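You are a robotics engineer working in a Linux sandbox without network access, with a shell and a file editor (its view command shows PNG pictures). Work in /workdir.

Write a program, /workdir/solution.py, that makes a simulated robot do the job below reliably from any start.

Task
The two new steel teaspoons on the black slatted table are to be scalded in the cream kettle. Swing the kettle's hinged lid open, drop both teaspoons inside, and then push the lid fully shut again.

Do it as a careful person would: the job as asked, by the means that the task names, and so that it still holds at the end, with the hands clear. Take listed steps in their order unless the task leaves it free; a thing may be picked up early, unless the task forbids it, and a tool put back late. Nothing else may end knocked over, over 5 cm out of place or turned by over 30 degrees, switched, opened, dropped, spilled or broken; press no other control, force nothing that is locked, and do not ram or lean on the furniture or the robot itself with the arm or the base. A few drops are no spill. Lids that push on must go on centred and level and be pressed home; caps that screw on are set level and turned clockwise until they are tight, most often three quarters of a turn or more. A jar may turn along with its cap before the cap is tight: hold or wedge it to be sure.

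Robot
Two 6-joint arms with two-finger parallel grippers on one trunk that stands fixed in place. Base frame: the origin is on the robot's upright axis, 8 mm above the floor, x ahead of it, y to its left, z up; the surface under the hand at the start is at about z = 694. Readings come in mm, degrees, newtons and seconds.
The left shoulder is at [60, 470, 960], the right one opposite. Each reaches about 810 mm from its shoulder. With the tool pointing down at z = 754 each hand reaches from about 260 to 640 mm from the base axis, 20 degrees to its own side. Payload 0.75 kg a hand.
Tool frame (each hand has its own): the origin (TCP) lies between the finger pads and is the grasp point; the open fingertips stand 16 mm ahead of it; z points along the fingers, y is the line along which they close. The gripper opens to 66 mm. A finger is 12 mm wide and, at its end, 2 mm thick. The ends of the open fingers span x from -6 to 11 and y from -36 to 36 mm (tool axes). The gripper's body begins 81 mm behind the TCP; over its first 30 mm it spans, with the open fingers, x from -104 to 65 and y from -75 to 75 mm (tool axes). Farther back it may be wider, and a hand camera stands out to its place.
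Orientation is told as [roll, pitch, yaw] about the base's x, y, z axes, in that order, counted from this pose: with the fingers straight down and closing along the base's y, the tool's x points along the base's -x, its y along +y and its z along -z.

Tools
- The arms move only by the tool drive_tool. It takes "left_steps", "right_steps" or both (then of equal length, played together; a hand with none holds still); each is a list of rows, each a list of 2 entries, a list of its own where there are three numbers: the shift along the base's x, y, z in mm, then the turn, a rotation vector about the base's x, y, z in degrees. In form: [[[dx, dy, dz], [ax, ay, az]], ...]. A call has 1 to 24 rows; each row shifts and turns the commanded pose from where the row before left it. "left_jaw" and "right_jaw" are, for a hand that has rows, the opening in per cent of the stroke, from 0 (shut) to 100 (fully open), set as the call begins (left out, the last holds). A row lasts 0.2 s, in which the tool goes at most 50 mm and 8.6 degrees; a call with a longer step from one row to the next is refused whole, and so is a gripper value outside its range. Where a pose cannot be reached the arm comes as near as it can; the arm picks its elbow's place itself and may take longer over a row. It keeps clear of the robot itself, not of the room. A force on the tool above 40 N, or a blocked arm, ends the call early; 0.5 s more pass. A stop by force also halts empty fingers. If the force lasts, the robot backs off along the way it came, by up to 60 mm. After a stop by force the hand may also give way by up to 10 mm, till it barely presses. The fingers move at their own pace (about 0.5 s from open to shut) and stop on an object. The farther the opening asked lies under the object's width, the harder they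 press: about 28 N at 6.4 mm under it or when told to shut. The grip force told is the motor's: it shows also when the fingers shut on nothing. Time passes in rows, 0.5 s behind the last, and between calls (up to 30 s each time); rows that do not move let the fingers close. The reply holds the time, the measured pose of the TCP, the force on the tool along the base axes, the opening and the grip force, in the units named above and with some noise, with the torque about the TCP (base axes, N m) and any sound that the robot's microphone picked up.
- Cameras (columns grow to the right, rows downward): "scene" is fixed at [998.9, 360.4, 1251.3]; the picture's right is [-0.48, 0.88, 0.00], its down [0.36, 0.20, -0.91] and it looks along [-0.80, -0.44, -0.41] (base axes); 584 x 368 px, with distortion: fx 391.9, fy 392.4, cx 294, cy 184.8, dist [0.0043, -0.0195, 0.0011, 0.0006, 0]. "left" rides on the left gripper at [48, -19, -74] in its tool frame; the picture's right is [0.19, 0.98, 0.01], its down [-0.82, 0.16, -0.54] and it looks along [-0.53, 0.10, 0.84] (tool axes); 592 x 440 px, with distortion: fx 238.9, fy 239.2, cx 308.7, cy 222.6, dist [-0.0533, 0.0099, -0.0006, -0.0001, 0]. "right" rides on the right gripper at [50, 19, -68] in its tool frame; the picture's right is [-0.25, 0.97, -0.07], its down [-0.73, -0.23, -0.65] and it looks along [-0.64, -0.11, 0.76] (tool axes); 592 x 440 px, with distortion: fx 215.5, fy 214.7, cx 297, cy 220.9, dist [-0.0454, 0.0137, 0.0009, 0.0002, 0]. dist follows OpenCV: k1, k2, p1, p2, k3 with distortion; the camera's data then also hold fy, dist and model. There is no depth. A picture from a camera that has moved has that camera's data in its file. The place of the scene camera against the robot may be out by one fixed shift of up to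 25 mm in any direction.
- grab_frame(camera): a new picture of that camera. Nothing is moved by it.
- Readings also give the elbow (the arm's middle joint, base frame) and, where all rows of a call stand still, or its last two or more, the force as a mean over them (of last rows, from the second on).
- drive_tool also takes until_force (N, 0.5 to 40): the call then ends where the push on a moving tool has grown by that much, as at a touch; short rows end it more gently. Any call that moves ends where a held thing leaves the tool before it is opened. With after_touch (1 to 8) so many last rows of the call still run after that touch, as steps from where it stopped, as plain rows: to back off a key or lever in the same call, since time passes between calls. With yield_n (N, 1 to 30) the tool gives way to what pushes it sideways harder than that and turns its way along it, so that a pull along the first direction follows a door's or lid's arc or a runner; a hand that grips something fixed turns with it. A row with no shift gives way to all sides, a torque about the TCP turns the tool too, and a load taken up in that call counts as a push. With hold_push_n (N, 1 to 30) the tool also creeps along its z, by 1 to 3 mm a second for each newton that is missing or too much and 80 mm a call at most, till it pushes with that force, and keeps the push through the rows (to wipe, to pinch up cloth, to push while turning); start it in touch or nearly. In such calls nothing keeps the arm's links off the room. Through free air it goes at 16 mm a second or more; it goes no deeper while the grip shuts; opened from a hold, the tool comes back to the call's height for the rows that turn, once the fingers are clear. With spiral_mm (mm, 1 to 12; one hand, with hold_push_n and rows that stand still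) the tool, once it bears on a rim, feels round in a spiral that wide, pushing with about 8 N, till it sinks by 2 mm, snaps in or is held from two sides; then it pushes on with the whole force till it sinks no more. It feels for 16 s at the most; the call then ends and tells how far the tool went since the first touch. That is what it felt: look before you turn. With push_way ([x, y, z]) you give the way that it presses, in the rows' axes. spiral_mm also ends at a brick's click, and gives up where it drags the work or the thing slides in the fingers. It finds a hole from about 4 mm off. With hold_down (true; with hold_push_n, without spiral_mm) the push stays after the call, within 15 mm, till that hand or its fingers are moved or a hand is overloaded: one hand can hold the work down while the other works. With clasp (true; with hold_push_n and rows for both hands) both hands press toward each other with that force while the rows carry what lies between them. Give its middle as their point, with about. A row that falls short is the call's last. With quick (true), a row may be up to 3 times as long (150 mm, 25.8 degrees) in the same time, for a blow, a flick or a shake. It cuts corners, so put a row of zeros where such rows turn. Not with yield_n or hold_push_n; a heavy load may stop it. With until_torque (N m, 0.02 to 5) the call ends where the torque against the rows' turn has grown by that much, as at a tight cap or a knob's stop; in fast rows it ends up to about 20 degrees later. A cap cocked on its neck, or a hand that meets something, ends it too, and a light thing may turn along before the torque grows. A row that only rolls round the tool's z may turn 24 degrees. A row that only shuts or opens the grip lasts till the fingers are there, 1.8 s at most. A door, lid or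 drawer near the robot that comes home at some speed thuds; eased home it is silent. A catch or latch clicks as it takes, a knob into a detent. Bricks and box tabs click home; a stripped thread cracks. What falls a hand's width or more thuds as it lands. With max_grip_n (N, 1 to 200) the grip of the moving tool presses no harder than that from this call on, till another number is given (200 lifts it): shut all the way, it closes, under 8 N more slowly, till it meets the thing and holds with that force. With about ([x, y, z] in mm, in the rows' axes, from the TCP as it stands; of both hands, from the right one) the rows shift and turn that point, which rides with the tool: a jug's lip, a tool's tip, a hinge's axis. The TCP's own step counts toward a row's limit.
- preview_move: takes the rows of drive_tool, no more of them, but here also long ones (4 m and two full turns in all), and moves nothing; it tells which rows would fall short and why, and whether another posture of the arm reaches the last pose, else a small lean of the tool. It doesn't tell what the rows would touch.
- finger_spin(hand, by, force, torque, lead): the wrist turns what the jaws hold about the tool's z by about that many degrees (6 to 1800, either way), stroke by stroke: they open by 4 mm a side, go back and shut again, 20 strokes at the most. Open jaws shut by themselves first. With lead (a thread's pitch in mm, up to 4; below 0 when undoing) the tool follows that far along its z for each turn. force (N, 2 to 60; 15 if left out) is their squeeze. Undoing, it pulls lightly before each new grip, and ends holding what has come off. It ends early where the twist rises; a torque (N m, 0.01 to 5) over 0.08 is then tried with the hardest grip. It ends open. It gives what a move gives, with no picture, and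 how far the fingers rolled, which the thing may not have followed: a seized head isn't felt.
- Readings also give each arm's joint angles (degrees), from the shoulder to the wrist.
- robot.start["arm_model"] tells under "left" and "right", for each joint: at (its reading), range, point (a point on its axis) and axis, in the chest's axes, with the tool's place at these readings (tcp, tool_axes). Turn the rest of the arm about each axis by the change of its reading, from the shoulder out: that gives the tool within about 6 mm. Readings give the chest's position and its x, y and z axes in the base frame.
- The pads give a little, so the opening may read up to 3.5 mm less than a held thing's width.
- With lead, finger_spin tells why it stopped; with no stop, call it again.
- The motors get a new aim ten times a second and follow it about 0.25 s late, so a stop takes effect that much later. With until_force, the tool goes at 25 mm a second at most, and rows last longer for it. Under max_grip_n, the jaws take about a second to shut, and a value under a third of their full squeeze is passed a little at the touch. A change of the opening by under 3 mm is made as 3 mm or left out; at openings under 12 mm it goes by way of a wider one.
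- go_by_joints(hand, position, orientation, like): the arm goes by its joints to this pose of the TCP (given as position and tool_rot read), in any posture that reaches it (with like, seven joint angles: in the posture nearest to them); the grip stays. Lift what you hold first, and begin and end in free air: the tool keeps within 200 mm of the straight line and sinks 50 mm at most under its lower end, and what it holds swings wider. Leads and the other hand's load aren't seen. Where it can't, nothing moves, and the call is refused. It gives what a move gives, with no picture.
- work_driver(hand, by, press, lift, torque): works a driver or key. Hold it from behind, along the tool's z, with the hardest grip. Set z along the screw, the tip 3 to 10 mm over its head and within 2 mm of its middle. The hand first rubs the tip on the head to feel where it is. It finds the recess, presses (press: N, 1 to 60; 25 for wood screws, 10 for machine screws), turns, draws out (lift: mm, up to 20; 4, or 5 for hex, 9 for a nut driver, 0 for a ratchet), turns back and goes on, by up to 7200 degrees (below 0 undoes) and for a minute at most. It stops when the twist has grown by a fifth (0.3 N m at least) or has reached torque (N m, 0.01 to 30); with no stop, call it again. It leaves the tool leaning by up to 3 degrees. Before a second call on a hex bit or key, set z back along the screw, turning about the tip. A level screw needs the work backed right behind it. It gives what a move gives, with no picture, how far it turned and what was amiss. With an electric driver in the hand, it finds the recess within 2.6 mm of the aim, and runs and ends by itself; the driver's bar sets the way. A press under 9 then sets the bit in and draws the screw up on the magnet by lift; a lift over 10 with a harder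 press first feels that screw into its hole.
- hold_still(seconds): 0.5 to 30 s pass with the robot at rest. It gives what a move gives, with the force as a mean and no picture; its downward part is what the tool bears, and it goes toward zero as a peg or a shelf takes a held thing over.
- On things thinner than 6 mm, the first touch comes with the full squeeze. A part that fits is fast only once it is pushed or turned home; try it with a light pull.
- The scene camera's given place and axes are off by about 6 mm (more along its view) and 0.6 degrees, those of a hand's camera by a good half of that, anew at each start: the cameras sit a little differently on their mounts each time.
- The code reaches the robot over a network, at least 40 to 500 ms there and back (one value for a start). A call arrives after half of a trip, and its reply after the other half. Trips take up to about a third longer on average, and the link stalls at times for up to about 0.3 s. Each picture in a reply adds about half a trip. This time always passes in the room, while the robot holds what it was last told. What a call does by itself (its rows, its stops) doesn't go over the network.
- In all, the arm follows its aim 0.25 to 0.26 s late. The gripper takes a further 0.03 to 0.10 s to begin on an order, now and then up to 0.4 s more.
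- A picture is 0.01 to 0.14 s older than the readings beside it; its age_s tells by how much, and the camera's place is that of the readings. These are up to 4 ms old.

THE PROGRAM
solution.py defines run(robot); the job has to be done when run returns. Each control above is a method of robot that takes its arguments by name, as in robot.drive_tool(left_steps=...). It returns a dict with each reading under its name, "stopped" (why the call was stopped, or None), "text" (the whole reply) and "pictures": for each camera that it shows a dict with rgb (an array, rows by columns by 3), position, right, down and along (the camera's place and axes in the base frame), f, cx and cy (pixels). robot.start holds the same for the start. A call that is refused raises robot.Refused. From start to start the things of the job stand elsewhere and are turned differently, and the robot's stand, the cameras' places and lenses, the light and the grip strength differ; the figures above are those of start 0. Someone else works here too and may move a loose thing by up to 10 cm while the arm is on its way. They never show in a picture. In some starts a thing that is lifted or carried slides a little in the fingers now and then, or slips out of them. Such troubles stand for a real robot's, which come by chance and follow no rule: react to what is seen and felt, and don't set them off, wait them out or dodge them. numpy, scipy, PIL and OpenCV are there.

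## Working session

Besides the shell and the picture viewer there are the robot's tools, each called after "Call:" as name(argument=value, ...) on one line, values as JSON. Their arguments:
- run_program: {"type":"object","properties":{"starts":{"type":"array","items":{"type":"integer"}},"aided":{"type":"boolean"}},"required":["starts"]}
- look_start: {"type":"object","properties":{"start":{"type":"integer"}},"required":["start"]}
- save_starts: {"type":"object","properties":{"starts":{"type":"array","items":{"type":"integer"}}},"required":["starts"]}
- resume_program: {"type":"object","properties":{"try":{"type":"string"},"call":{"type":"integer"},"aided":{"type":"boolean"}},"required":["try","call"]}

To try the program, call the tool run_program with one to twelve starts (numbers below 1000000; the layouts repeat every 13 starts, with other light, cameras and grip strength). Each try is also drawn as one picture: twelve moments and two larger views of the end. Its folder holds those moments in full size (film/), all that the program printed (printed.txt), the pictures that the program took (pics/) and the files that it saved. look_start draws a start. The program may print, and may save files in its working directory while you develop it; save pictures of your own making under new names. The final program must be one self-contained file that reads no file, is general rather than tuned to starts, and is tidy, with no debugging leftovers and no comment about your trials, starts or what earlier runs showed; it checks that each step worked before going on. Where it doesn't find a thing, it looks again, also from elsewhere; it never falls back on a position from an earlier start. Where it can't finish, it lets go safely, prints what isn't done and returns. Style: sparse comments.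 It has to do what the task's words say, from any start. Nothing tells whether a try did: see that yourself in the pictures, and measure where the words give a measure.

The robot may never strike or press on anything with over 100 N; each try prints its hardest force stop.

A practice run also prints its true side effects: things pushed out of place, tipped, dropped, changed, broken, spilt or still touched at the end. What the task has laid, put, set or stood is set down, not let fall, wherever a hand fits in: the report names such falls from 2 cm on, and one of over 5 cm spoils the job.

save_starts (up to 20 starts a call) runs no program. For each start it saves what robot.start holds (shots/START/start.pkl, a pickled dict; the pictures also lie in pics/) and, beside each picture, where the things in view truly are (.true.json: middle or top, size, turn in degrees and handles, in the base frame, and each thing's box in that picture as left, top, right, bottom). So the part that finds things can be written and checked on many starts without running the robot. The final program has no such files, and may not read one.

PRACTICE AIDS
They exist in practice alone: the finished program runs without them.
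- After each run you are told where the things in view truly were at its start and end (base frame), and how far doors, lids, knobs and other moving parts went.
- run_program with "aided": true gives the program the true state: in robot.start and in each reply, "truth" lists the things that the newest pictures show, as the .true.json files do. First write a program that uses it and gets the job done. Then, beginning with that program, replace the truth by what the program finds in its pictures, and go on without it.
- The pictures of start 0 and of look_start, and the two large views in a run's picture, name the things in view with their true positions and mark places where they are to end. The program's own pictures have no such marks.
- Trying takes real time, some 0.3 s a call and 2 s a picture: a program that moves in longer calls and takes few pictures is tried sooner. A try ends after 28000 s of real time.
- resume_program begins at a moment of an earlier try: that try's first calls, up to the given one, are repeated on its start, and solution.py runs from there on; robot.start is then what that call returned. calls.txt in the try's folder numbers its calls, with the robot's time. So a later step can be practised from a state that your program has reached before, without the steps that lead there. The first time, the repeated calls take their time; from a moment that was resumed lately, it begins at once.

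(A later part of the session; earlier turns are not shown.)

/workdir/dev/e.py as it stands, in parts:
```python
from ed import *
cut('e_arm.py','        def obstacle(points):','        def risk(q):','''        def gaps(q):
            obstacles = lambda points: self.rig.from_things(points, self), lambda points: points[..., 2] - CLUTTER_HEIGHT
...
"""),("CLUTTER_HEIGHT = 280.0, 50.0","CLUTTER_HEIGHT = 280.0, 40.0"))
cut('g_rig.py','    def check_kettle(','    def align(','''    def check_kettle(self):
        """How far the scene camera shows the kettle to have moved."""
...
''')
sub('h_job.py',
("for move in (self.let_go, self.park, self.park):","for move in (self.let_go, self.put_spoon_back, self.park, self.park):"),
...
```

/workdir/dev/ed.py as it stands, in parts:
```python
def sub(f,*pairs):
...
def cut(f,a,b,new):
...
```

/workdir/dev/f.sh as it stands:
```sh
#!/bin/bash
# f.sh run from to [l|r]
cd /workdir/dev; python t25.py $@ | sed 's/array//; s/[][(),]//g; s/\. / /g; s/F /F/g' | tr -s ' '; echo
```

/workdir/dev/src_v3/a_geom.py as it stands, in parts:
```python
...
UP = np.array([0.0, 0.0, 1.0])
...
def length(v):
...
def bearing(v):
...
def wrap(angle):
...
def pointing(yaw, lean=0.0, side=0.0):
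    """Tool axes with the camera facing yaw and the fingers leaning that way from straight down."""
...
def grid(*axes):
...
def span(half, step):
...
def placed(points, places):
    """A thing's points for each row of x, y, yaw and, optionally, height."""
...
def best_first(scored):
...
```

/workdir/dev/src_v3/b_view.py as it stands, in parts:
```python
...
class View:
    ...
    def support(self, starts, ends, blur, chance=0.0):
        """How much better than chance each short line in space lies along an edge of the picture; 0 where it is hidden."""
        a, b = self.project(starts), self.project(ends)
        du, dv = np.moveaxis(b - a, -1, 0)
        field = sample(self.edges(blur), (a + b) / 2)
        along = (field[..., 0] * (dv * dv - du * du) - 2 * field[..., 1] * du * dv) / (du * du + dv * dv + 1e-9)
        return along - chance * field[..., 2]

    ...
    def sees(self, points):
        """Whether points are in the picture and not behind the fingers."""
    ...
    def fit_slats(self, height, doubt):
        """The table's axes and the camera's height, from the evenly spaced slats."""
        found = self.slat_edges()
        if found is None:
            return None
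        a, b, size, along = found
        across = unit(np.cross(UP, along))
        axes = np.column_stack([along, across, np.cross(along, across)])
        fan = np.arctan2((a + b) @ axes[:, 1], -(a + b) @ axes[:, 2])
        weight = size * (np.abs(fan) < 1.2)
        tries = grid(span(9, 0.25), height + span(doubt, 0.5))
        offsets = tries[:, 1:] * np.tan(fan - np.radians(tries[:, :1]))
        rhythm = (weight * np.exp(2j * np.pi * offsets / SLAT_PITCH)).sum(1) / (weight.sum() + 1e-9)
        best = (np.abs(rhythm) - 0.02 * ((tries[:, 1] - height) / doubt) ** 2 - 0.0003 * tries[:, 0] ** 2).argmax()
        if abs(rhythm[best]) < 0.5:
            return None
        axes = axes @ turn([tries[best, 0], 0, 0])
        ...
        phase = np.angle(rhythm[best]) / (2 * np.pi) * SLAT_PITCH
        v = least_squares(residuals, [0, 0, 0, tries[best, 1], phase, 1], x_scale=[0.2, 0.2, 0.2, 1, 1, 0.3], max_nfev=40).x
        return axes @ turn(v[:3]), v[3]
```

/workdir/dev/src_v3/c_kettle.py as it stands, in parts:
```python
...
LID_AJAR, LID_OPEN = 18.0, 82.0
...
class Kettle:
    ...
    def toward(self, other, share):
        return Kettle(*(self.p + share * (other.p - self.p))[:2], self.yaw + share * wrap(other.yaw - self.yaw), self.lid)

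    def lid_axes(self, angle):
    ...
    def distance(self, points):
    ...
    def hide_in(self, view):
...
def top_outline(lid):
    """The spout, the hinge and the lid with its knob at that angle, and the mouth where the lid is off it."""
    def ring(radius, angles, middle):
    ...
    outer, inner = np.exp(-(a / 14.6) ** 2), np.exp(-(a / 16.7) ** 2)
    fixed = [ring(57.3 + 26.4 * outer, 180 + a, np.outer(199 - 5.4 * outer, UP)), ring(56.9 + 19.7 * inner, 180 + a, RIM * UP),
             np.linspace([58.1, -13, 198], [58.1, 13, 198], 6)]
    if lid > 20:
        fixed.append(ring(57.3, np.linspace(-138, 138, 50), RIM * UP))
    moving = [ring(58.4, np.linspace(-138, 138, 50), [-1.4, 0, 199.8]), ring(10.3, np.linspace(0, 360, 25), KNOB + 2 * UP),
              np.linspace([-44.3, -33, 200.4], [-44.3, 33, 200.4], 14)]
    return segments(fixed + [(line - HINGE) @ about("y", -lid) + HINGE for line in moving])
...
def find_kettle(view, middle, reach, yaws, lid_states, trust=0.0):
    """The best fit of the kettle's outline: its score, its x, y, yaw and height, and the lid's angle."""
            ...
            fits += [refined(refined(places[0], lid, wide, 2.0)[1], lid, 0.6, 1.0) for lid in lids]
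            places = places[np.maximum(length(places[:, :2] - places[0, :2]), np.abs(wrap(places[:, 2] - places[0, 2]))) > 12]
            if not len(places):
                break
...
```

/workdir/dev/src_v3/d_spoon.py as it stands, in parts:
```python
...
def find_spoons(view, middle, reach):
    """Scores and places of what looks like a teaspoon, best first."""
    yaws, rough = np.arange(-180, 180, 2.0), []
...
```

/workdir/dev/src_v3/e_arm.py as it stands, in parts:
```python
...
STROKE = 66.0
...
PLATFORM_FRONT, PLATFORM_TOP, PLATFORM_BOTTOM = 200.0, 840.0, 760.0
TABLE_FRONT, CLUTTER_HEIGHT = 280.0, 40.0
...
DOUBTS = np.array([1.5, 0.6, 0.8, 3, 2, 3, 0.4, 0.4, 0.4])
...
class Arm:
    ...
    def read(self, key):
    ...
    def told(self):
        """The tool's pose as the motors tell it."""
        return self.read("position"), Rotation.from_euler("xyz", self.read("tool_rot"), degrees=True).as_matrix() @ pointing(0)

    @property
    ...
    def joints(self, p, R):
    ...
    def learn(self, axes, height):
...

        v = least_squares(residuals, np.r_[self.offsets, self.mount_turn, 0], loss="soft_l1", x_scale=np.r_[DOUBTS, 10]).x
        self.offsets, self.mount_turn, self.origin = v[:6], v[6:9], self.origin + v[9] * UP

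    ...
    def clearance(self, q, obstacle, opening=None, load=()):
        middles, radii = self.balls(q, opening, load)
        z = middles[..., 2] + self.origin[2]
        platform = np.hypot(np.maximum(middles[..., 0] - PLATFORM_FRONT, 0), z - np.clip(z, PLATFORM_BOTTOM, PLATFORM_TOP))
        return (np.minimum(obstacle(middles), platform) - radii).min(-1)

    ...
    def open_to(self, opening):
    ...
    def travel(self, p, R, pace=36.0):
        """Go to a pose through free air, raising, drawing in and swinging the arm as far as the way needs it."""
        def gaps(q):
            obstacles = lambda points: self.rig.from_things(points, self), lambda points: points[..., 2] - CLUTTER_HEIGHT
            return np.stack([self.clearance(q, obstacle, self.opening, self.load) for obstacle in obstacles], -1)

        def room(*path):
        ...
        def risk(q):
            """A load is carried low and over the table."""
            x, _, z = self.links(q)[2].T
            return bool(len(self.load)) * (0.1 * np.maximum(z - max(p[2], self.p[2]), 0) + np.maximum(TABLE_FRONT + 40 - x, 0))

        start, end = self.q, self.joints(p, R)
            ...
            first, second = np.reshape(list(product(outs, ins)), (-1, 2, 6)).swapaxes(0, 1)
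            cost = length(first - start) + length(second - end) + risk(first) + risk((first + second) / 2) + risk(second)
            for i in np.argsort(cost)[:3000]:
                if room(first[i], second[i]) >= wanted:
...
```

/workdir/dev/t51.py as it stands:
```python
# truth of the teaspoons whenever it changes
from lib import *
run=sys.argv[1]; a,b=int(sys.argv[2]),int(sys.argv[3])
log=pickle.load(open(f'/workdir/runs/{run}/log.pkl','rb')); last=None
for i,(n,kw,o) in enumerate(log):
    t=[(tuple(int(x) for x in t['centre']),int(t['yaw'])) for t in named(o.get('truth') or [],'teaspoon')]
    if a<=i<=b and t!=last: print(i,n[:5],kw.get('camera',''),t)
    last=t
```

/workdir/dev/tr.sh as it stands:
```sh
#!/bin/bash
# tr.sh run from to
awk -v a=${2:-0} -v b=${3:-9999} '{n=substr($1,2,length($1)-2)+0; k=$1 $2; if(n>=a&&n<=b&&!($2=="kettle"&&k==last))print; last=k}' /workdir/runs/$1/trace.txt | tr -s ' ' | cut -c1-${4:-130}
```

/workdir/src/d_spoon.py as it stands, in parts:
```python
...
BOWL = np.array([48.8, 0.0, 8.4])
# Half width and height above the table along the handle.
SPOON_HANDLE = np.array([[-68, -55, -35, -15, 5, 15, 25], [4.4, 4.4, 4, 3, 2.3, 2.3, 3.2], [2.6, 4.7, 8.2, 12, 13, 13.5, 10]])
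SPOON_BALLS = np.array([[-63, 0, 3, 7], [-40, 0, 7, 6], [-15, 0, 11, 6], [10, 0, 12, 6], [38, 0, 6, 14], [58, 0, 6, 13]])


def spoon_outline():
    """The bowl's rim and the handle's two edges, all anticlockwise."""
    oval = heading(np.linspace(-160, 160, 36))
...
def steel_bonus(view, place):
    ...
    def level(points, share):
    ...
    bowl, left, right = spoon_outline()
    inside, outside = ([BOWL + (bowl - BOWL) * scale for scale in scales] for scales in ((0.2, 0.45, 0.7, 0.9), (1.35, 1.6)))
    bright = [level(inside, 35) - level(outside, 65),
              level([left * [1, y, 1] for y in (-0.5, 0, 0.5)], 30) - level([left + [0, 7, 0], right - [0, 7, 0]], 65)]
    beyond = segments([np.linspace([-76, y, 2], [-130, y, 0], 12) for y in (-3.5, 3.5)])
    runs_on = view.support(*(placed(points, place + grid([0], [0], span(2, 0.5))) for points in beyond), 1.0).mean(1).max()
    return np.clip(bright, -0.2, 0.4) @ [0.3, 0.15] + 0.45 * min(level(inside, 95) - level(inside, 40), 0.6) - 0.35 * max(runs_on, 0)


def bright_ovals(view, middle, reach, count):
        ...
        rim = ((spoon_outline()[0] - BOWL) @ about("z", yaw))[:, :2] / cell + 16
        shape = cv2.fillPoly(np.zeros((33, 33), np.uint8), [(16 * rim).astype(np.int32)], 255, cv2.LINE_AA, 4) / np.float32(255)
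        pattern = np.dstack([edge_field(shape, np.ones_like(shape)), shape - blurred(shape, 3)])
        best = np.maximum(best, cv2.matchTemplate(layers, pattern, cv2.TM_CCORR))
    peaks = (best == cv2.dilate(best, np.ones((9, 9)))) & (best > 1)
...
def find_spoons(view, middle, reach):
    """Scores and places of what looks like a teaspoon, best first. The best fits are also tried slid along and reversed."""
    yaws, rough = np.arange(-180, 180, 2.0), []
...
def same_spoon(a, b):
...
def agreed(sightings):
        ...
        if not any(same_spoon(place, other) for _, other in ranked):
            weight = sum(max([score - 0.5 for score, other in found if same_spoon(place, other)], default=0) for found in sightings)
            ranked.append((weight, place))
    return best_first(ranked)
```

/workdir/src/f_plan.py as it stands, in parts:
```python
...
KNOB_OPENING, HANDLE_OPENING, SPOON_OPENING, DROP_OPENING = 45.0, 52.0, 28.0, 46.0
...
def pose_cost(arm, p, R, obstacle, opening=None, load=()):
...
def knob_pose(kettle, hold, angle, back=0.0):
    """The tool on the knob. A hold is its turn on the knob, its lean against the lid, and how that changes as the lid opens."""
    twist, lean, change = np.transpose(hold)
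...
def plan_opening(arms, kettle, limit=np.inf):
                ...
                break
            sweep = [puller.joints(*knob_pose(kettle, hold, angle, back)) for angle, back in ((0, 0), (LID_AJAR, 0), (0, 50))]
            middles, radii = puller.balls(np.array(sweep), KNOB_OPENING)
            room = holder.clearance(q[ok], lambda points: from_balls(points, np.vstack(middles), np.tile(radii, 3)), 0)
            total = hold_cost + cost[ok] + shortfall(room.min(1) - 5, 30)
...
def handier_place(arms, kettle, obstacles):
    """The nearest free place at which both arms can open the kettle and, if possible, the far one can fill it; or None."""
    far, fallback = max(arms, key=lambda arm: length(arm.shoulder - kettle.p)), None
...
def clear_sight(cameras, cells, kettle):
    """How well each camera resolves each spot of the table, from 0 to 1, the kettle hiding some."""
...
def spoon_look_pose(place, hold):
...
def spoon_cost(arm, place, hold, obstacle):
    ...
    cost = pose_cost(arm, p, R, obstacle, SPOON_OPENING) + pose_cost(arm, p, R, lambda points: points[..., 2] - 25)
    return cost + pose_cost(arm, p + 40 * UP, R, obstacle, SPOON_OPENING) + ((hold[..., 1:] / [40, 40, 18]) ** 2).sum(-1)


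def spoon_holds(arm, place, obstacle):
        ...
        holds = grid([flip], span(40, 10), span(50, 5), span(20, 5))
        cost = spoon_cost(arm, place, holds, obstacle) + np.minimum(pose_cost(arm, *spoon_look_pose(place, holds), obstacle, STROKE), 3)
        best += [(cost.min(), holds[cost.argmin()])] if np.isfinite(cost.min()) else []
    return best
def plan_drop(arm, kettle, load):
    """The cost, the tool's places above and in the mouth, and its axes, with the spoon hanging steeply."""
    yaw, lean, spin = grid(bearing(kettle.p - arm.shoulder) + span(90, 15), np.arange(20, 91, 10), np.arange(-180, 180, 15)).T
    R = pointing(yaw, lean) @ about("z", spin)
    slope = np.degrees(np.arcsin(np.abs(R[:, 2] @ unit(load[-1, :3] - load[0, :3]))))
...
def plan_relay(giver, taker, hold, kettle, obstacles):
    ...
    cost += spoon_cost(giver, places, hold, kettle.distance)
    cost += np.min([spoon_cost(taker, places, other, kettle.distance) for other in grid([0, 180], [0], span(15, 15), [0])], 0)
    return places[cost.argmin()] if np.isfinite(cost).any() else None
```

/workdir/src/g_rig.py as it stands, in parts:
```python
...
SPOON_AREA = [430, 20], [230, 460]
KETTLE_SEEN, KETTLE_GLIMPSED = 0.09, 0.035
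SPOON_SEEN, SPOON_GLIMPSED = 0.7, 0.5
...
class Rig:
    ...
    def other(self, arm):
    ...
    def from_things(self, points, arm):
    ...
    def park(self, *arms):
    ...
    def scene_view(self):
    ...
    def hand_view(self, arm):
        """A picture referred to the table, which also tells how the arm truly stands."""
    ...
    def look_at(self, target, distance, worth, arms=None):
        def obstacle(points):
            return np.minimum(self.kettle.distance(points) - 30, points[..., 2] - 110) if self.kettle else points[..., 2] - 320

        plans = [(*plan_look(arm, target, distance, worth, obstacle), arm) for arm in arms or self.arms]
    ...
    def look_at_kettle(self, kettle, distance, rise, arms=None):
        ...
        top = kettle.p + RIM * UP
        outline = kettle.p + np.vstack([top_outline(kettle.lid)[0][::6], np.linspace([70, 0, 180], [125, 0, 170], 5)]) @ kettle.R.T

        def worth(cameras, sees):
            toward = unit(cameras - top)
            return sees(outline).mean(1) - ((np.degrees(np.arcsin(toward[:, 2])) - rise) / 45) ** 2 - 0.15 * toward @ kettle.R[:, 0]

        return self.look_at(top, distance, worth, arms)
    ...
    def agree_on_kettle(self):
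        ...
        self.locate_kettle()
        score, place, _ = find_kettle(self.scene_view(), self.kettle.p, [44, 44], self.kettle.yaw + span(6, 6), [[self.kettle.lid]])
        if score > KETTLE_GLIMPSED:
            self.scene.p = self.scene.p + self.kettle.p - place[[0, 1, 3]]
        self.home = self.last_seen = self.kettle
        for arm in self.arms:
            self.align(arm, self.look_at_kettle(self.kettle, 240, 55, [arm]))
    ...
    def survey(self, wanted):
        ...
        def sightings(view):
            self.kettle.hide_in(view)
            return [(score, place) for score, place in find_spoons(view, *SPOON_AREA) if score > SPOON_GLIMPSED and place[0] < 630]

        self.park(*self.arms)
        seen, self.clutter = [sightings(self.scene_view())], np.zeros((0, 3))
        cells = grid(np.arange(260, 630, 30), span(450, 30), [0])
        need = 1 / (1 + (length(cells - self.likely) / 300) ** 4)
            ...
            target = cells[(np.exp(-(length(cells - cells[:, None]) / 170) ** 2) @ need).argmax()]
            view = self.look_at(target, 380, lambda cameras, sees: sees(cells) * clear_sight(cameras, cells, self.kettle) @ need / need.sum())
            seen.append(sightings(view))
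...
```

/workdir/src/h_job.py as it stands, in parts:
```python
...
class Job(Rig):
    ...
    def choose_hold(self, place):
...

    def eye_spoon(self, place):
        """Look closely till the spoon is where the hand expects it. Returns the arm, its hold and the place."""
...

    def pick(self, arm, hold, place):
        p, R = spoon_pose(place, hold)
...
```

```bash
cd /workdir/dev && python - <<'EOF'
from ed import *
sub('b_view.py',
('"""How much better than chance each short line in space lies along an edge of the picture; 0 where it is hidden."""',
 '"""How much better than chance each short line in space lies along an edge; 0 where it is hidden."""'),
('''        v = least_squares(residuals, [0, 0, 0, tries[best, 1], phase, 1], x_scale=[0.2, 0.2, 0.2, 1, 1, 0.3], max_nfev=40).x
''','''        guess = [0, 0, 0, tries[best, 1], phase, 1]
        v = least_squares(residuals, guess, x_scale=[0.2, 0.2, 0.2, 1, 1, 0.3], max_nfev=40).x
'''))
sub('c_kettle.py',
('''        return Kettle(*(self.p + share * (other.p - self.p))[:2], self.yaw + share * wrap(other.yaw - self.yaw), self.lid)
''','''        x, y, _ = self.p + share * (other.p - self.p)
        return Kettle(x, y, self.yaw + share * wrap(other.yaw - self.yaw), self.lid)
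'''),
('''UP)), ring(56.9 + 19.7''','''UP)),
             ring(56.9 + 19.7'''),
('''199.8]), ring(10.3''','''199.8]),
              ring(10.3'''),
('''            places = places[np.maximum(length(places[:, :2] - places[0, :2]), np.abs(wrap(places[:, 2] - places[0, 2]))) > 12]
''','''            away = places - places[0]
            places = places[np.maximum(length(away[:, :2]), np.abs(wrap(away[:, 2]))) > 12]
'''))
sub('d_spoon.py',
('''SPOON_HANDLE = np.array([[-68, -55, -35, -15, 5, 15, 25], [4.4, 4.4, 4, 3, 2.3, 2.3, 3.2], [2.6, 4.7, 8.2, 12, 13, 13.5, 10]])
SPOON_BALLS = np.array([[-63, 0, 3, 7], [-40, 0, 7, 6], [-15, 0, 11, 6], [10, 0, 12, 6], [38, 0, 6, 14], [58, 0, 6, 13]])
''','''SPOON_HANDLE = np.array([[-68, -55, -35, -15, 5, 15, 25],
                         [4.4, 4.4, 4, 3, 2.3, 2.3, 3.2],
                         [2.6, 4.7, 8.2, 12, 13, 13.5, 10]])
SPOON_BALLS = np.array([[-63, 0, 3, 7], [-40, 0, 7, 6], [-15, 0, 11, 6],
                        [10, 0, 12, 6], [38, 0, 6, 14], [58, 0, 6, 13]])
'''),
('''    inside, outside = ([BOWL + (bowl - BOWL) * scale for scale in scales] for scales in ((0.2, 0.45, 0.7, 0.9), (1.35, 1.6)))
''','''    inside = [BOWL + (bowl - BOWL) * scale for scale in (0.2, 0.45, 0.7, 0.9)]
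    outside = [BOWL + (bowl - BOWL) * scale for scale in (1.35, 1.6)]
    glint = min(level(inside, 95) - level(inside, 40), 0.6)
'''),
('''    runs_on = view.support(*(placed(points, place + grid([0], [0], span(2, 0.5))) for points in beyond), 1.0).mean(1).max()
    return np.clip(bright, -0.2, 0.4) @ [0.3, 0.15] + 0.45 * min(level(inside, 95) - level(inside, 40), 0.6) - 0.35 * max(runs_on, 0)
''','''    fan = place + grid([0], [0], span(2, 0.5))
    runs_on = view.support(*(placed(points, fan) for points in beyond), 1.0).mean(1).max(initial=0)
    return np.clip(bright, -0.2, 0.4) @ [0.3, 0.15] + 0.45 * glint - 0.35 * runs_on
'''),
('''        shape = cv2.fillPoly(np.zeros((33, 33), np.uint8), [(16 * rim).astype(np.int32)], 255, cv2.LINE_AA, 4) / np.float32(255)
''','''        shape = cv2.fillPoly(np.zeros((33, 33), np.uint8), [(16 * rim).astype(np.int32)], 255, cv2.LINE_AA, 4)
        shape = shape / np.float32(255)
'''),
('''    """Scores and places of what looks like a teaspoon, best first. The best fits are also tried slid along and reversed."""''',
 '''    """Scores and places of what looks like a teaspoon, best first."""'''),
('''            weight = sum(max([score - 0.5 for score, other in found if same_spoon(place, other)], default=0) for found in sightings)
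            ranked.append((weight, place))
''','''            weights = [max([score - 0.5 for score, other in found if same_spoon(place, other)], default=0)
                       for found in sightings]
            ranked.append((sum(weights), place))
'''))
sub('e_arm.py',
('''        return self.read("position"), Rotation.from_euler("xyz", self.read("tool_rot"), degrees=True).as_matrix() @ pointing(0)
''','''        R = Rotation.from_euler("xyz", self.read("tool_rot"), degrees=True).as_matrix()
        return self.read("position"), R @ pointing(0)
'''),
('''        v = least_squares(residuals, np.r_[self.offsets, self.mount_turn, 0], loss="soft_l1", x_scale=np.r_[DOUBTS, 10]).x
''','''        guess = np.r_[self.offsets, self.mount_turn, 0]
        v = least_squares(residuals, guess, loss="soft_l1", x_scale=np.r_[DOUBTS, 10]).x
'''),
('''        z = middles[..., 2] + self.origin[2]
        platform = np.hypot(np.maximum(middles[..., 0] - PLATFORM_FRONT, 0), z - np.clip(z, PLATFORM_BOTTOM, PLATFORM_TOP))
''','''        x, z = middles[..., 0], middles[..., 2] + self.origin[2]
        platform = np.hypot(np.maximum(x - PLATFORM_FRONT, 0), z - np.clip(z, PLATFORM_BOTTOM, PLATFORM_TOP))
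'''),
('''            obstacles = lambda points: self.rig.from_things(points, self), lambda points: points[..., 2] - CLUTTER_HEIGHT
            return np.stack([self.clearance(q, obstacle, self.opening, self.load) for obstacle in obstacles], -1)
''','''            things = self.clearance(q, lambda points: self.rig.from_things(points, self), self.opening, self.load)
            table = self.clearance(q, lambda points: points[..., 2] - CLUTTER_HEIGHT, self.opening, self.load)
            return np.stack([things, table], -1)
'''),
('''            return bool(len(self.load)) * (0.1 * np.maximum(z - max(p[2], self.p[2]), 0) + np.maximum(TABLE_FRONT + 40 - x, 0))
''','''            high, off_table = np.maximum([z - max(p[2], self.p[2]), TABLE_FRONT + 40 - x], 0)
            return 0.1 * high + off_table if len(self.load) else 0
'''),
('''            cost = length(first - start) + length(second - end) + risk(first) + risk((first + second) / 2) + risk(second)
''','''            cost = length(first - start) + length(second - end) + sum(map(risk, np.linspace(first, second, 3)))
'''))
sub('f_plan.py',
('''    """The tool on the knob. A hold is its turn on the knob, its lean against the lid, and how that changes as the lid opens."""''',
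 '''    """The tool on the knob. A hold is its twist, its lean against the lid, and how that changes as the lid opens."""'''),
('''            sweep = [puller.joints(*knob_pose(kettle, hold, angle, back)) for angle, back in ((0, 0), (LID_AJAR, 0), (0, 50))]
''','''            sweep = [puller.joints(*knob_pose(kettle, hold, angle, back))
                     for angle, back in ((0, 0), (LID_AJAR, 0), (0, 50))]
'''),
('''    """The nearest free place at which both arms can open the kettle and, if possible, the far one can fill it; or None."""''',
 '''    """The nearest free place where the arms can open the kettle and, if possible, the far one can fill it."""'''),
('''    return cost + pose_cost(arm, p + 40 * UP, R, obstacle, SPOON_OPENING) + ((hold[..., 1:] / [40, 40, 18]) ** 2).sum(-1)
''','''    cost += pose_cost(arm, p + 40 * UP, R, obstacle, SPOON_OPENING)
    return cost + ((hold[..., 1:] / [40, 40, 18]) ** 2).sum(-1)
'''),
('''        cost = spoon_cost(arm, place, holds, obstacle) + np.minimum(pose_cost(arm, *spoon_look_pose(place, holds), obstacle, STROKE), 3)
''','''        look_cost = pose_cost(arm, *spoon_look_pose(place, holds), obstacle, STROKE)
        cost = spoon_cost(arm, place, holds, obstacle) + np.minimum(look_cost, 3)
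'''),
('''    yaw, lean, spin = grid(bearing(kettle.p - arm.shoulder) + span(90, 15), np.arange(20, 91, 10), np.arange(-180, 180, 15)).T
''','''    ahead = bearing(kettle.p - arm.shoulder)
    yaw, lean, spin = grid(ahead + span(90, 15), np.arange(20, 91, 10), np.arange(-180, 180, 15)).T
'''),
('''    cost += np.min([spoon_cost(taker, places, other, kettle.distance) for other in grid([0, 180], [0], span(15, 15), [0])], 0)
''','''    new_holds = grid([0, 180], [0], span(15, 15), [0])
    cost += np.min([spoon_cost(taker, places, new_hold, kettle.distance) for new_hold in new_holds], 0)
'''))
sub('g_rig.py',
('''            return np.minimum(self.kettle.distance(points) - 30, points[..., 2] - 110) if self.kettle else points[..., 2] - 320
''','''            if self.kettle is None:
                return points[..., 2] - 320
            return np.minimum(self.kettle.distance(points) - 30, points[..., 2] - 110)
'''),
('''        outline = kettle.p + np.vstack([top_outline(kettle.lid)[0][::6], np.linspace([70, 0, 180], [125, 0, 170], 5)]) @ kettle.R.T
''','''        handle = np.linspace([70, 0, 180], [125, 0, 170], 5)
        outline = kettle.p + np.vstack([top_outline(kettle.lid)[0][::6], handle]) @ kettle.R.T
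'''),
('''            return sees(outline).mean(1) - ((np.degrees(np.arcsin(toward[:, 2])) - rise) / 45) ** 2 - 0.15 * toward @ kettle.R[:, 0]
''','''            too_steep = np.degrees(np.arcsin(toward[:, 2])) - rise
            return sees(outline).mean(1) - (too_steep / 45) ** 2 - 0.15 * toward @ kettle.R[:, 0]
'''),
('''        score, place, _ = find_kettle(self.scene_view(), self.kettle.p, [44, 44], self.kettle.yaw + span(6, 6), [[self.kettle.lid]])
        if score > KETTLE_GLIMPSED:
            self.scene.p = self.scene.p + self.kettle.p - place[[0, 1, 3]]
        self.home = self.last_seen = self.kettle
''','''        kettle = self.home = self.last_seen = self.kettle
        score, place, _ = find_kettle(self.scene_view(), kettle.p, [44, 44], kettle.yaw + span(6, 6), [[kettle.lid]])
        if score > KETTLE_GLIMPSED:
            self.scene.p = self.scene.p + kettle.p - place[[0, 1, 3]]
'''),
('''            return [(score, place) for score, place in find_spoons(view, *SPOON_AREA) if score > SPOON_GLIMPSED and place[0] < 630]

''','''            found = find_spoons(view, *SPOON_AREA)
            return [(score, place) for score, place in found if score > SPOON_GLIMPSED and place[0] < SPOON_REACH]

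        def worth(cameras, sees):
            return sees(cells) * clear_sight(cameras, cells, self.kettle) @ need / need.sum()

'''),
('''np.arange(260, 630, 30)''','''np.arange(260, SPOON_REACH, 30)'''),
('''KETTLE_SEEN, KETTLE_GL''','''SPOON_REACH = 630.0
KETTLE_SEEN, KETTLE_GL'''),
('''380, lambda cameras, sees: sees(cells) * clear_sight(cameras, cells, self.kettle) @ need / need.sum())''','''380, worth)'''))
cut('h_job.py','    def eye_spoon(','    def pick(','''    def view_spoon(self, arm, hold, place):
        """A view from just before the grip or, where the arm can't go there, from farther off."""
        def worth(cameras, sees):
            spoon = placed(SPOON_BALLS[:, :3], place)[0]
            return sees(spoon).mean(1) * clear_sight(cameras, spoon, self.kettle).mean(1)

        p, R = spoon_look_pose(place, hold)
        if not np.isfinite(pose_cost(arm, p[None], R[None], self.kettle.distance, STROKE)[0]):
            return self.look_at(place * [1, 1, 0], 240, worth, [arm])
        self.park(self.other(arm))
        arm.open_to(STROKE)
        arm.travel(p, R)
        return self.hand_view(arm)

    def eye_spoon(self, place):
        """Look closely till the spoon is where the hand expects it. Returns the arm, its hold and the place."""
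        for _ in range(4):
            arm, hold = self.choose_hold(place)
            view = self.view_spoon(arm, hold, place)
            self.kettle.hide_in(view)
            found = [(score - length(seen[:2] - place[:2]) / 500, seen)
                     for score, seen in find_spoons(view, place, [170, 170])
                     if score > (SPOON_GLIMPSED if same_spoon(seen, place) and self.surely_left else SPOON_SEEN)]
            if not found:
                return None
            expected, place = place, best_first(found)[0][1]
            if same_spoon(place, expected) and np.isfinite(spoon_cost(arm, place, hold[None], self.kettle.distance)[0]):
                return arm, hold, place
        return None

''')
EOF
python style.py; ./mk.sh dev/dbg.py
```

```text
h_job.py 219         """Drop the held spoon in, or lay it ready for the other arm. It stays held if the kettle has moved meanwhile."""
unused ['run']
```

Call:
run_program(starts=[35,40,41,42,43,44,45,46,47,49,50,51], aided=true)

```text
start 35: the program ran to its end; ended at 640 s after 270 calls; force stops 0; side effects: none; picture: runs/022_start35/film.png
truly, at the start (base frame, mm): kettle lid middle [354.0, -170.0, 898.0], turned to -0.0 degrees (shut 0.0, open 82.0); teaspoon middle [399.0, 3.0, 706.0], turned 18.0 degrees; kettle middle [380.0, -179.0, 797.0], turned -18.0 degrees; teaspoon middle [376.0, 108.0, 706.0], turned -37.0 degrees; kettle switch middle [374.0, -278.0, 721.0], turned to -0.0 degrees (shut 0.0, open 14.0)
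truly, at the end (base frame, mm): kettle lid middle [355.0, -174.0, 898.0], turned to -0.0 degrees (shut 0.0, open 82.0); kettle middle [382.0, -182.0, 797.0], turned -15.0 degrees; paper cup middle [408.0, -679.0, 756.0], turned -45.0 degrees
truly, parts that move: kettle lid turns from 0 (shut) to 82 (open) degrees: -0 at the start, -0 to 82 on the way, -0 at the end; kettle switch turns from 0 (shut) to 14 (open) degrees: -0 at the start, -0 to -0 on the way, 0 at the end
[113] stopped in row 7 (left hand): the held thing left the tool
[141] stopped in row 8 (right hand): the held thing left the tool
[183] stopped in row 11 (left hand): the held thing left the tool

start 40: the program ran to its end; ended at 489 s after 233 calls; force stops 0; side effects: none; picture: runs/022_start40/film.png
truly, at the start (base frame, mm): kettle lid middle [367.0, -168.0, 895.0], turned to -0.0 degrees (shut 0.0, open 82.0); teaspoon middle [359.0, 71.0, 703.0], turned -68.0 degrees; kettle middle [391.0, -154.0, 794.0], turned 32.0 degrees; teaspoon middle [365.0, 280.0, 703.0], turned -1.0 degrees; kettle switch middle [462.0, -223.0, 718.0], turned to -0.0 degrees (shut 0.0, open 14.0)
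truly, at the end (base frame, mm): kettle lid middle [362.0, -165.0, 895.0], turned to -0.0 degrees (shut 0.0, open 82.0); kettle middle [387.0, -152.0, 794.0], turned 30.0 degrees; paper cup middle [494.0, -580.0, 752.0], turned -51.0 degrees
truly, parts that move: kettle lid turns from 0 (shut) to 82 (open) degrees: -0 at the start, -0 to 81.9 on the way, -0 at the end; kettle switch turns from 0 (shut) to 14 (open) degrees: -0 at the start, -0 to -0 on the way, 0 at the end
[100] stopped in row 8 (left hand): the held thing left the tool
[177] the fingers missed the knob

start 41: the program ran to its end; ended at 503 s after 213 calls; force stops 0; side effects: none; picture: runs/022_start41/film.png
truly, at the start (base frame, mm): kettle lid middle [501.0, -285.0, 894.0], turned to -0.0 degrees (shut 0.0, open 82.0); teaspoon middle [417.0, -25.0, 702.0], turned 49.0 degrees; kettle middle [509.0, -258.0, 793.0], turned 75.0 degrees; teaspoon middle [414.0, 162.0, 702.0], turned -50.0 degrees; kettle switch middle [608.0, -260.0, 717.0], turned to -0.0 degrees (shut 0.0, open 14.0); burnt milk pan middle [558.0, -599.0, 744.0], turned -73.0 degrees
truly, at the end (base frame, mm): kettle lid middle [495.0, -289.0, 894.0], turned to -0.0 degrees (shut 0.0, open 82.0); teaspoon middle [507.0, -287.0, 716.0], turned -71.0 degrees; kettle middle [503.0, -262.0, 793.0], turned 75.0 degrees; teaspoon middle [501.0, -297.0, 717.0], turned 38.0 degrees; paper cup middle [408.0, -734.0, 751.0], turned -71.0 degrees
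truly, parts that move: kettle lid turns from 0 (shut) to 82 (open) degrees: -0 at the start, -0 to 82 on the way, -0 at the end; kettle switch turns from 0 (shut) to 14 (open) degrees: -0 at the start, -0 to -0 on the way, 0 at the end

start 42: the program ran to its end; ended at 479 s after 211 calls; force stops 0; side effects: none; picture: runs/022_start42/film.png
truly, at the start (base frame, mm): kettle lid middle [485.0, -35.0, 902.0], turned to -0.0 degrees (shut 0.0, open 82.0); teaspoon middle [382.0, 187.0, 710.0], turned -56.0 degrees; kettle middle [478.0, -62.0, 801.0], turned -104.0 degrees; teaspoon middle [306.0, 234.0, 710.0], turned -86.0 degrees; paper cup middle [571.0, -572.0, 759.0], turned -92.0 degrees; kettle switch middle [378.0, -62.0, 725.0], turned to -0.0 degrees (shut 0.0, open 14.0)
truly, at the end (base frame, mm): kettle lid middle [487.0, -24.0, 902.0], turned to -0.0 degrees (shut 0.0, open 82.0); kettle middle [487.0, -52.0, 801.0], turned -88.0 degrees; teaspoon middle [489.0, -27.0, 727.0], turned 16.0 degrees
truly, parts that move: kettle lid turns from 0 (shut) to 82 (open) degrees: -0 at the start, -0 to 82 on the way, -0 at the end; kettle switch turns from 0 (shut) to 14 (open) degrees: -0 at the start, -0 to -0 on the way, 0 at the end
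[117] stopped in row 8 (left hand): the held thing left the tool

start 43: the program ran to its end; ended at 494 s after 207 calls; force stops 0; side effects: none; picture: runs/022_start43/film.png
truly, at the start (base frame, mm): kettle lid middle [496.0, -257.0, 902.0], turned to -0.0 degrees (shut 0.0, open 82.0); teaspoon middle [365.0, 91.0, 710.0], turned -18.0 degrees; kettle middle [493.0, -229.0, 801.0], turned 97.0 degrees; teaspoon middle [452.0, 241.0, 710.0], turned 119.0 degrees
truly, at the end (base frame, mm): kettle lid middle [495.0, -253.0, 902.0], turned to -0.0 degrees (shut 0.0, open 82.0); kettle middle [492.0, -225.0, 801.0], turned 96.0 degrees; teaspoon middle [479.0, -250.0, 726.0], turned 66.0 degrees; paper cup middle [391.0, -663.0, 759.0], turned -108.0 degrees
truly, parts that move: kettle lid turns from 0 (shut) to 82 (open) degrees: -0 at the start, -0 to 82 on the way, -0 at the end; kettle switch turns from 0 (shut) to 14 (open) degrees: -0 at the start, -0 to -0 on the way, 0 at the end

start 44: the program ran to its end; ended at 295 s after 154 calls; force stops 0; side effects: none; picture: runs/022_start44/film.png
truly, at the start (base frame, mm): kettle lid middle [488.0, -12.0, 893.0], turned to -0.0 degrees (shut 0.0, open 82.0); teaspoon middle [318.0, 114.0, 702.0], turned -79.0 degrees; kettle middle [488.0, -40.0, 792.0], turned -90.0 degrees; teaspoon middle [382.0, 246.0, 702.0], turned -74.0 degrees; kettle switch middle [391.0, -64.0, 716.0], turned to -0.0 degrees (shut 0.0, open 14.0)
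truly, at the end (base frame, mm): kettle lid middle [491.0, -9.0, 893.0], turned to -0.0 degrees (shut 0.0, open 82.0); kettle middle [490.0, -37.0, 792.0], turned -91.0 degrees; teaspoon middle [474.0, -5.0, 722.0], turned 89.0 degrees; paper cup middle [488.0, -570.0, 751.0], turned -87.0 degrees
truly, parts that move: kettle lid turns from 0 (shut) to 82 (open) degrees: -0 at the start, -0 to 82 on the way, -0 at the end; kettle switch turns from 0 (shut) to 14 (open) degrees: -0 at the start, -0 to -0 on the way, 0 at the end

start 45: the program ran to its end; ended at 356 s after 181 calls; force stops 0; side effects: none; picture: runs/022_start45/film.png
truly, at the start (base frame, mm): kettle lid middle [437.0, -203.0, 898.0], turned to -0.0 degrees (shut 0.0, open 82.0); teaspoon middle [435.0, -49.0, 706.0], turned -26.0 degrees; kettle middle [465.0, -210.0, 797.0], turned -13.0 degrees; teaspoon middle [437.0, 118.0, 706.0], turned -42.0 degrees; kettle switch middle [465.0, -310.0, 721.0], turned to -0.0 degrees (shut 0.0, open 14.0)
truly, at the end (base frame, mm): kettle lid middle [439.0, -199.0, 898.0], turned to -0.0 degrees (shut 0.0, open 82.0); kettle middle [465.0, -209.0, 797.0], turned -18.0 degrees; teaspoon middle [430.0, -197.0, 720.0], turned -81.0 degrees
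truly, parts that move: kettle lid turns from 0 (shut) to 82 (open) degrees: -0 at the start, -0 to 82 on the way, -0 at the end; kettle switch turns from 0 (shut) to 14 (open) degrees: -0 at the start, -0 to -0 on the way, 0 at the end

start 46: the program ran to its end; ended at 359 s after 164 calls; force stops 0; side effects: none; picture: runs/022_start46/film.png
truly, at the start (base frame, mm): kettle lid middle [401.0, -64.0, 901.0], turned to -0.0 degrees (shut 0.0, open 82.0); teaspoon middle [297.0, 100.0, 710.0], turned -11.0 degrees; kettle middle [375.0, -54.0, 801.0], turned 160.0 degrees; teaspoon middle [419.0, 200.0, 710.0], turned -106.0 degrees; kettle switch middle [385.0, 45.0, 725.0], turned to -0.0 degrees (shut 0.0, open 14.0)
truly, at the end (base frame, mm): kettle lid middle [399.0, -63.0, 901.0], turned to -0.0 degrees (shut 0.0, open 82.0); kettle middle [372.0, -54.0, 801.0], turned 162.0 degrees; teaspoon middle [422.0, -28.0, 784.0], turned 79.0 degrees; paper cup middle [379.0, -671.0, 759.0], turned -67.0 degrees
truly, parts that move: kettle lid turns from 0 (shut) to 82 (open) degrees: -0 at the start, -0 to 82 on the way, -0 at the end; kettle switch turns from 0 (shut) to 14 (open) degrees: -0 at the start, -0 to -0 on the way, 0 at the end

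start 47: the program ran to its end; ended at 407 s after 199 calls; force stops 0; side effects: none; picture: runs/022_start47/film.png
truly, at the start (base frame, mm): kettle lid middle [544.0, -94.0, 902.0], turned to -0.0 degrees (shut 0.0, open 82.0); teaspoon middle [391.0, 63.0, 711.0], turned -35.0 degrees; kettle middle [530.0, -118.0, 802.0], turned -118.0 degrees; teaspoon middle [431.0, 274.0, 711.0], turned 73.0 degrees; kettle switch middle [434.0, -94.0, 726.0], turned to -0.0 degrees (shut 0.0, open 14.0)
truly, at the end (base frame, mm): kettle lid middle [538.0, -166.0, 902.0], turned to -0.0 degrees (shut 0.0, open 82.0); kettle middle [531.0, -193.0, 802.0], turned -103.0 degrees; teaspoon middle [529.0, -174.0, 729.0], turned -38.0 degrees; paper cup middle [490.0, -550.0, 760.0], turned -88.0 degrees
truly, parts that move: kettle lid turns from 0 (shut) to 82 (open) degrees: -0 at the start, -0 to 81.8 on the way, -0 at the end; kettle switch turns from 0 (shut) to 14 (open) degrees: -0 at the start, -0 to -0 on the way, 0 at the end
[41] the kettle has moved

start 49: the program ran to its end; ended at 493 s after 248 calls; force stops 0; side effects: none; picture: runs/022_start49/film.png
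truly, at the start (base frame, mm): kettle lid middle [450.0, -201.0, 892.0], turned to -0.0 degrees (shut 0.0, open 82.0); teaspoon middle [370.0, 98.0, 700.0], turned 104.0 degrees; kettle middle [454.0, -174.0, 791.0], turned 82.0 degrees; teaspoon middle [421.0, 276.0, 700.0], turned -101.0 degrees
truly, at the end (base frame, mm): kettle lid middle [448.0, -205.0, 892.0], turned to -0.0 degrees (shut 0.0, open 82.0); kettle middle [452.0, -178.0, 791.0], turned 82.0 degrees; teaspoon middle [447.0, -198.0, 728.0], turned 32.0 degrees; paper cup middle [471.0, -645.0, 749.0], turned -94.0 degrees
truly, parts that move: kettle lid turns from 0 (shut) to 82 (open) degrees: -0 at the start, -0 to 82 on the way, -0 at the end; kettle switch turns from 0 (shut) to 14 (open) degrees: -0 at the start, -0 to -0 on the way, 0 at the end
[129] the fingers missed the teaspoon

start 50: the program ran to its end; ended at 500 s after 213 calls; force stops 0; side effects: none; picture: runs/022_start50/film.png
truly, at the start (base frame, mm): kettle lid middle [418.0, -246.0, 897.0], turned to -0.0 degrees (shut 0.0, open 82.0); teaspoon middle [388.0, 4.0, 705.0], turned 156.0 degrees; kettle middle [390.0, -247.0, 796.0], turned -176.0 degrees; teaspoon middle [508.0, 23.0, 705.0], turned -98.0 degrees; kettle switch middle [360.0, -152.0, 720.0], turned to -0.0 degrees (shut 0.0, open 14.0)
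truly, at the end (base frame, mm): kettle lid middle [449.0, -279.0, 897.0], turned to -0.0 degrees (shut 0.0, open 82.0); kettle middle [421.0, -283.0, 796.0], turned -170.0 degrees; teaspoon middle [461.0, -239.0, 787.0], turned -78.0 degrees; paper cup middle [464.0, -686.0, 754.0], turned -74.0 degrees
truly, parts that move: kettle lid turns from 0 (shut) to 82 (open) degrees: -0 at the start, -0 to 82 on the way, -0 at the end; kettle switch turns from 0 (shut) to 14 (open) degrees: -0 at the start, -0 to -0 on the way, 0 at the end
[43] the kettle has moved

start 51: the program ran to its end; ended at 401 s after 194 calls; force stops 0; side effects: none; picture: runs/022_start51/film.png
truly, at the start (base frame, mm): kettle lid middle [409.0, -189.0, 907.0], turned to -0.0 degrees (shut 0.0, open 82.0); teaspoon middle [392.0, 54.0, 715.0], turned -32.0 degrees; kettle middle [409.0, -217.0, 806.0], turned -89.0 degrees; teaspoon middle [353.0, 177.0, 715.0], turned 26.0 degrees; kettle switch middle [313.0, -242.0, 730.0], turned to -0.0 degrees (shut 0.0, open 14.0)
truly, at the end (base frame, mm): kettle lid middle [411.0, -181.0, 907.0], turned to -0.0 degrees (shut 0.0, open 82.0); teaspoon middle [412.0, -173.0, 732.0], turned -13.0 degrees; kettle middle [412.0, -209.0, 806.0], turned -89.0 degrees; paper cup middle [375.0, -591.0, 764.0], turned -105.0 degrees
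truly, parts that move: kettle lid turns from 0 (shut) to 82 (open) degrees: -0 at the start, -0 to 82 on the way, -0 at the end; kettle switch turns from 0 (shut) to 14 (open) degrees: -0 at the start, -0 to -0 on the way, 0 at the end
[128] the fingers missed the teaspoon
```

```bash
cd /workdir/dev; python ver.py '022_*'; python t51.py 022_start35 100 240 | cut -c1-90 | head -70; ./tr.sh 022_start40 165 185 150 | grep -v learn
```

```text
022_start35 tilt 1 F 28 in 2 last outside 212 of 271 172:thud 172:drop(1.6) 213:drop(5.7) 264:click
022_start40 tilt 1 F 30 in 2 last outside 158 of 234 133:thud 133:drop(5.9) 159:thud 159:drop(5.9) 197:click
022_start41 tilt 2 F 28 in 2 last outside 155 of 214 135:thud 135:drop(5.8) 156:thud 156:drop(5.8) 186:click
022_start42 tilt 1 F 29 in 2 last outside 178 of 212 151:thud 151:drop(5.7) 179:thud 179:drop(5.4) 205:click
022_start43 tilt 1 F 30 in 2 last outside 153 of 208 131:thud 131:drop(5.9) 154:thud 154:drop(5.9) 185:click
022_start44 tilt 1 F 26 in 2 last outside 125 of 155 103:thud 103:drop(5.6) 126:thud 126:drop(5.6) 149:click
022_start45 tilt 1 F 29 in 2 last outside 141 of 182 113:thud 113:drop(5.6) 142:thud 142:drop(5.8) 174:click
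022_start46 tilt 2 F 32 in 1 last outside 132 of 165 112:thud 112:drop(5.5) 133:thud 133:drop(6.0) 158:click
022_start47 tilt 1 F 30 in 2 last outside 163 of 200 139:thud 139:drop(5.9) 164:thud 164:drop(5.9) 193:click
022_start49 tilt 1 F 29 in 2 last outside 187 of 249 160:thud 160:drop(6.2) 188:thud 188:drop(5.8) 220:click
022_start50 tilt 2 F 31 in 2 last outside 167 of 214 145:thud 145:drop(5.9) 168:thud 168:drop(1.6) 191:click
022_start51 tilt 2 F 28 in 1 last outside 167 of 195 113:thud 113:drop(5.9) 168:thud 168:drop(5.4) 189:click
112 drive  [((399, 3, 706), 18), ((375, 107, 706), -37)]
113 drive  [((399, 3, 706), 18), ((365, 112, 707), -35)]
140 drive  [((398, 5, 707), 28), ((365, 112, 707), -35)]
141 drive  [((388, 1, 707), 26), ((365, 112, 707), -35)]
164 drive  [((388, 1, 711), 26), ((365, 112, 707), -35)]
165 drive  [((385, -2, 777), 26), ((365, 112, 707), -35)]
166 drive  [((376, -52, 1193), -18), ((365, 112, 707), -35)]
167 drive  [((339, -172, 1052), -152), ((365, 112, 707), -35)]
168 drive  [((359, -148, 1005), 89), ((365, 112, 707), -35)]
170 drive  [((356, -156, 987), 76), ((365, 112, 707), -35)]
171 drive  [((357, -156, 930), 74), ((365, 112, 707), -35)]
172 drive  [((347, -188, 769), 74), ((365, 112, 707), -35)]
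182 drive  [((347, -188, 769), 74), ((365, 112, 707), -36)]
183 drive  [((347, -188, 769), 74), ((364, 189, 706), -36)]
202 drive  [((347, -188, 769), 74), ((363, 188, 707), -35)]
203 drive  [((347, -188, 769), 74), ((363, 188, 782), -35)]
204 drive  [((347, -188, 769), 74), ((396, -70, 1003), -158)]
205 drive  [((347, -188, 769), 74), ((359, -176, 984), 143)]
207 drive  [((347, -188, 769), 74), ((354, -173, 971), 142)]
208 drive  [((347, -188, 769), 74), ((354, -172, 979), 145)]
209 drive  [((347, -188, 769), 74), ((354, -170, 990), 148)]
210 drive  [((347, -188, 769), 74), ((352, -165, 942), 152)]
211 drive  [((347, -188, 769), 74), ((354, -167, 924), 145)]
212 drive  [((347, -188, 769), 74), ((353, -170, 928), 147)]
213 drive  [((367, -173, 720), 83), ((353, -156, 726), 180)]
228 grab_ right []
[166] kettle scene (0.21 [ 339.8 -148.2 33.5 -2. ] 82.00) err [-1.7 -0.2] 0.3 true lid 81.9
[167] kettle left (0.13 [ 340.8 -147. 33.5 -3. ] 82.00) err [-0.7 1.1] 0.3 true lid 81.9
[167] align left [ 10.5 3.8 696.7]
[172] settle left off [-1. -0.4 0.3] F [ 1.8 -0.8 -9.9] w 45.9
[173] kettle scene (0.19 [ 340. -148.2 33.5 -1.8] 82.00) err [-1.5 -0.2] 0.3 true lid 81.9
[174] kettle left (0.12 [ 337. -148.2 32.5 -2.8] 82.00) err [-4.5 -0.2] -0.7 true lid 81.9
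[174] align left [ 7.5 3.8 696.6]
[176] settle left off [ 0.9 -0.2 -0.4] F [-17.1 15.7 3.5] w 45.9
[177] > stand_back 
[181] > shut_lid 
[182] kettle scene (0.12 [ 341. -147.5 29.2 -1.5] 0.00) err [-1.2 1.2] -3.5 true lid 2.9
[184] kettle right (0.23 [ 340.5 -147.8 32.5 5.5] 0.00) err [-1.7 0.9] -0.2 true lid 2.9
```

```bash
cd /workdir/dev && ./tr.sh 022_start40 160 165 150 | grep -v learn;  ./f.sh 022_start40 164 180 l; cat t22.py | head -20; python t22.py 3 022_start40:167,173,174
```

```text
[160] > shut_lid 
[163] kettle scene (0.09 [ 338. -148. 34.2 -4.2] 0.00) err [-3.5 0.1] 1.0 true lid 81.9
[163] > reach_knob left [-90. 50. 0.]
164 L 409.9 34.1 1009.2 F-14 10 0 w46 81.9 392 -115 895 0 
165 L 400.1 -65.1 967.2 F-14 14 3 w46 81.9 392 -115 895 0 
168 L 403.6 -83.6 967.9 F-14 16 4 w46 81.9 392 -115 895 0 
169 L 405 -83.6 968.5 F9 -9 -3 w46 81.9 392 -115 895 0 
170 L 405.8 -82.1 968.6 F13 -15 -5 w46 81.9 392 -115 895 0 
171 L 405.5 -81.8 970.8 F17 -16 -6 w46 81.9 392 -115 895 0 
172 L 404.2 -82.6 977.4 F 2 -1 -10 w46 81.9 392 -115 895 0 
175 L 399.6 -104.3 989.4 F-16 17 3 w46 2.9 393 -116 895 0 
176 L 403 -105 974.5 F-17 16 4 w46 2.9 393 -116 895 0 
177 L 403.1 -105 974.3 F-14 14 5 w0 2.9 393 -116 895 0 
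178 L 403.1 -105 974 F-14 14 5 w45 2.9 393 -116 895 0 
179 L 409.8 -61.3 968.3 F16 -16 -8 w45 2.9 393 -116 895 0 
180 L 392.3 427.1 1091.6 F15 -2 6 w45 2.9 393 -116 895 0 

from lib import *
ims=[];L=[]
for a in sys.argv[2:]:
    run,ids=a.split(':'); ids=list(map(int,ids.split(',')))
    for v in kept(run):
        if v.i in ids and v.name not in L:
            im=show(v); im[cv2.Canny((v.clear*255).astype(np.uint8),50,100)>0]=(0,0,255); ims.append(im); L.append(v.name)
mont(ims,'m1.png',int(sys.argv[1]),592,440,L)
```

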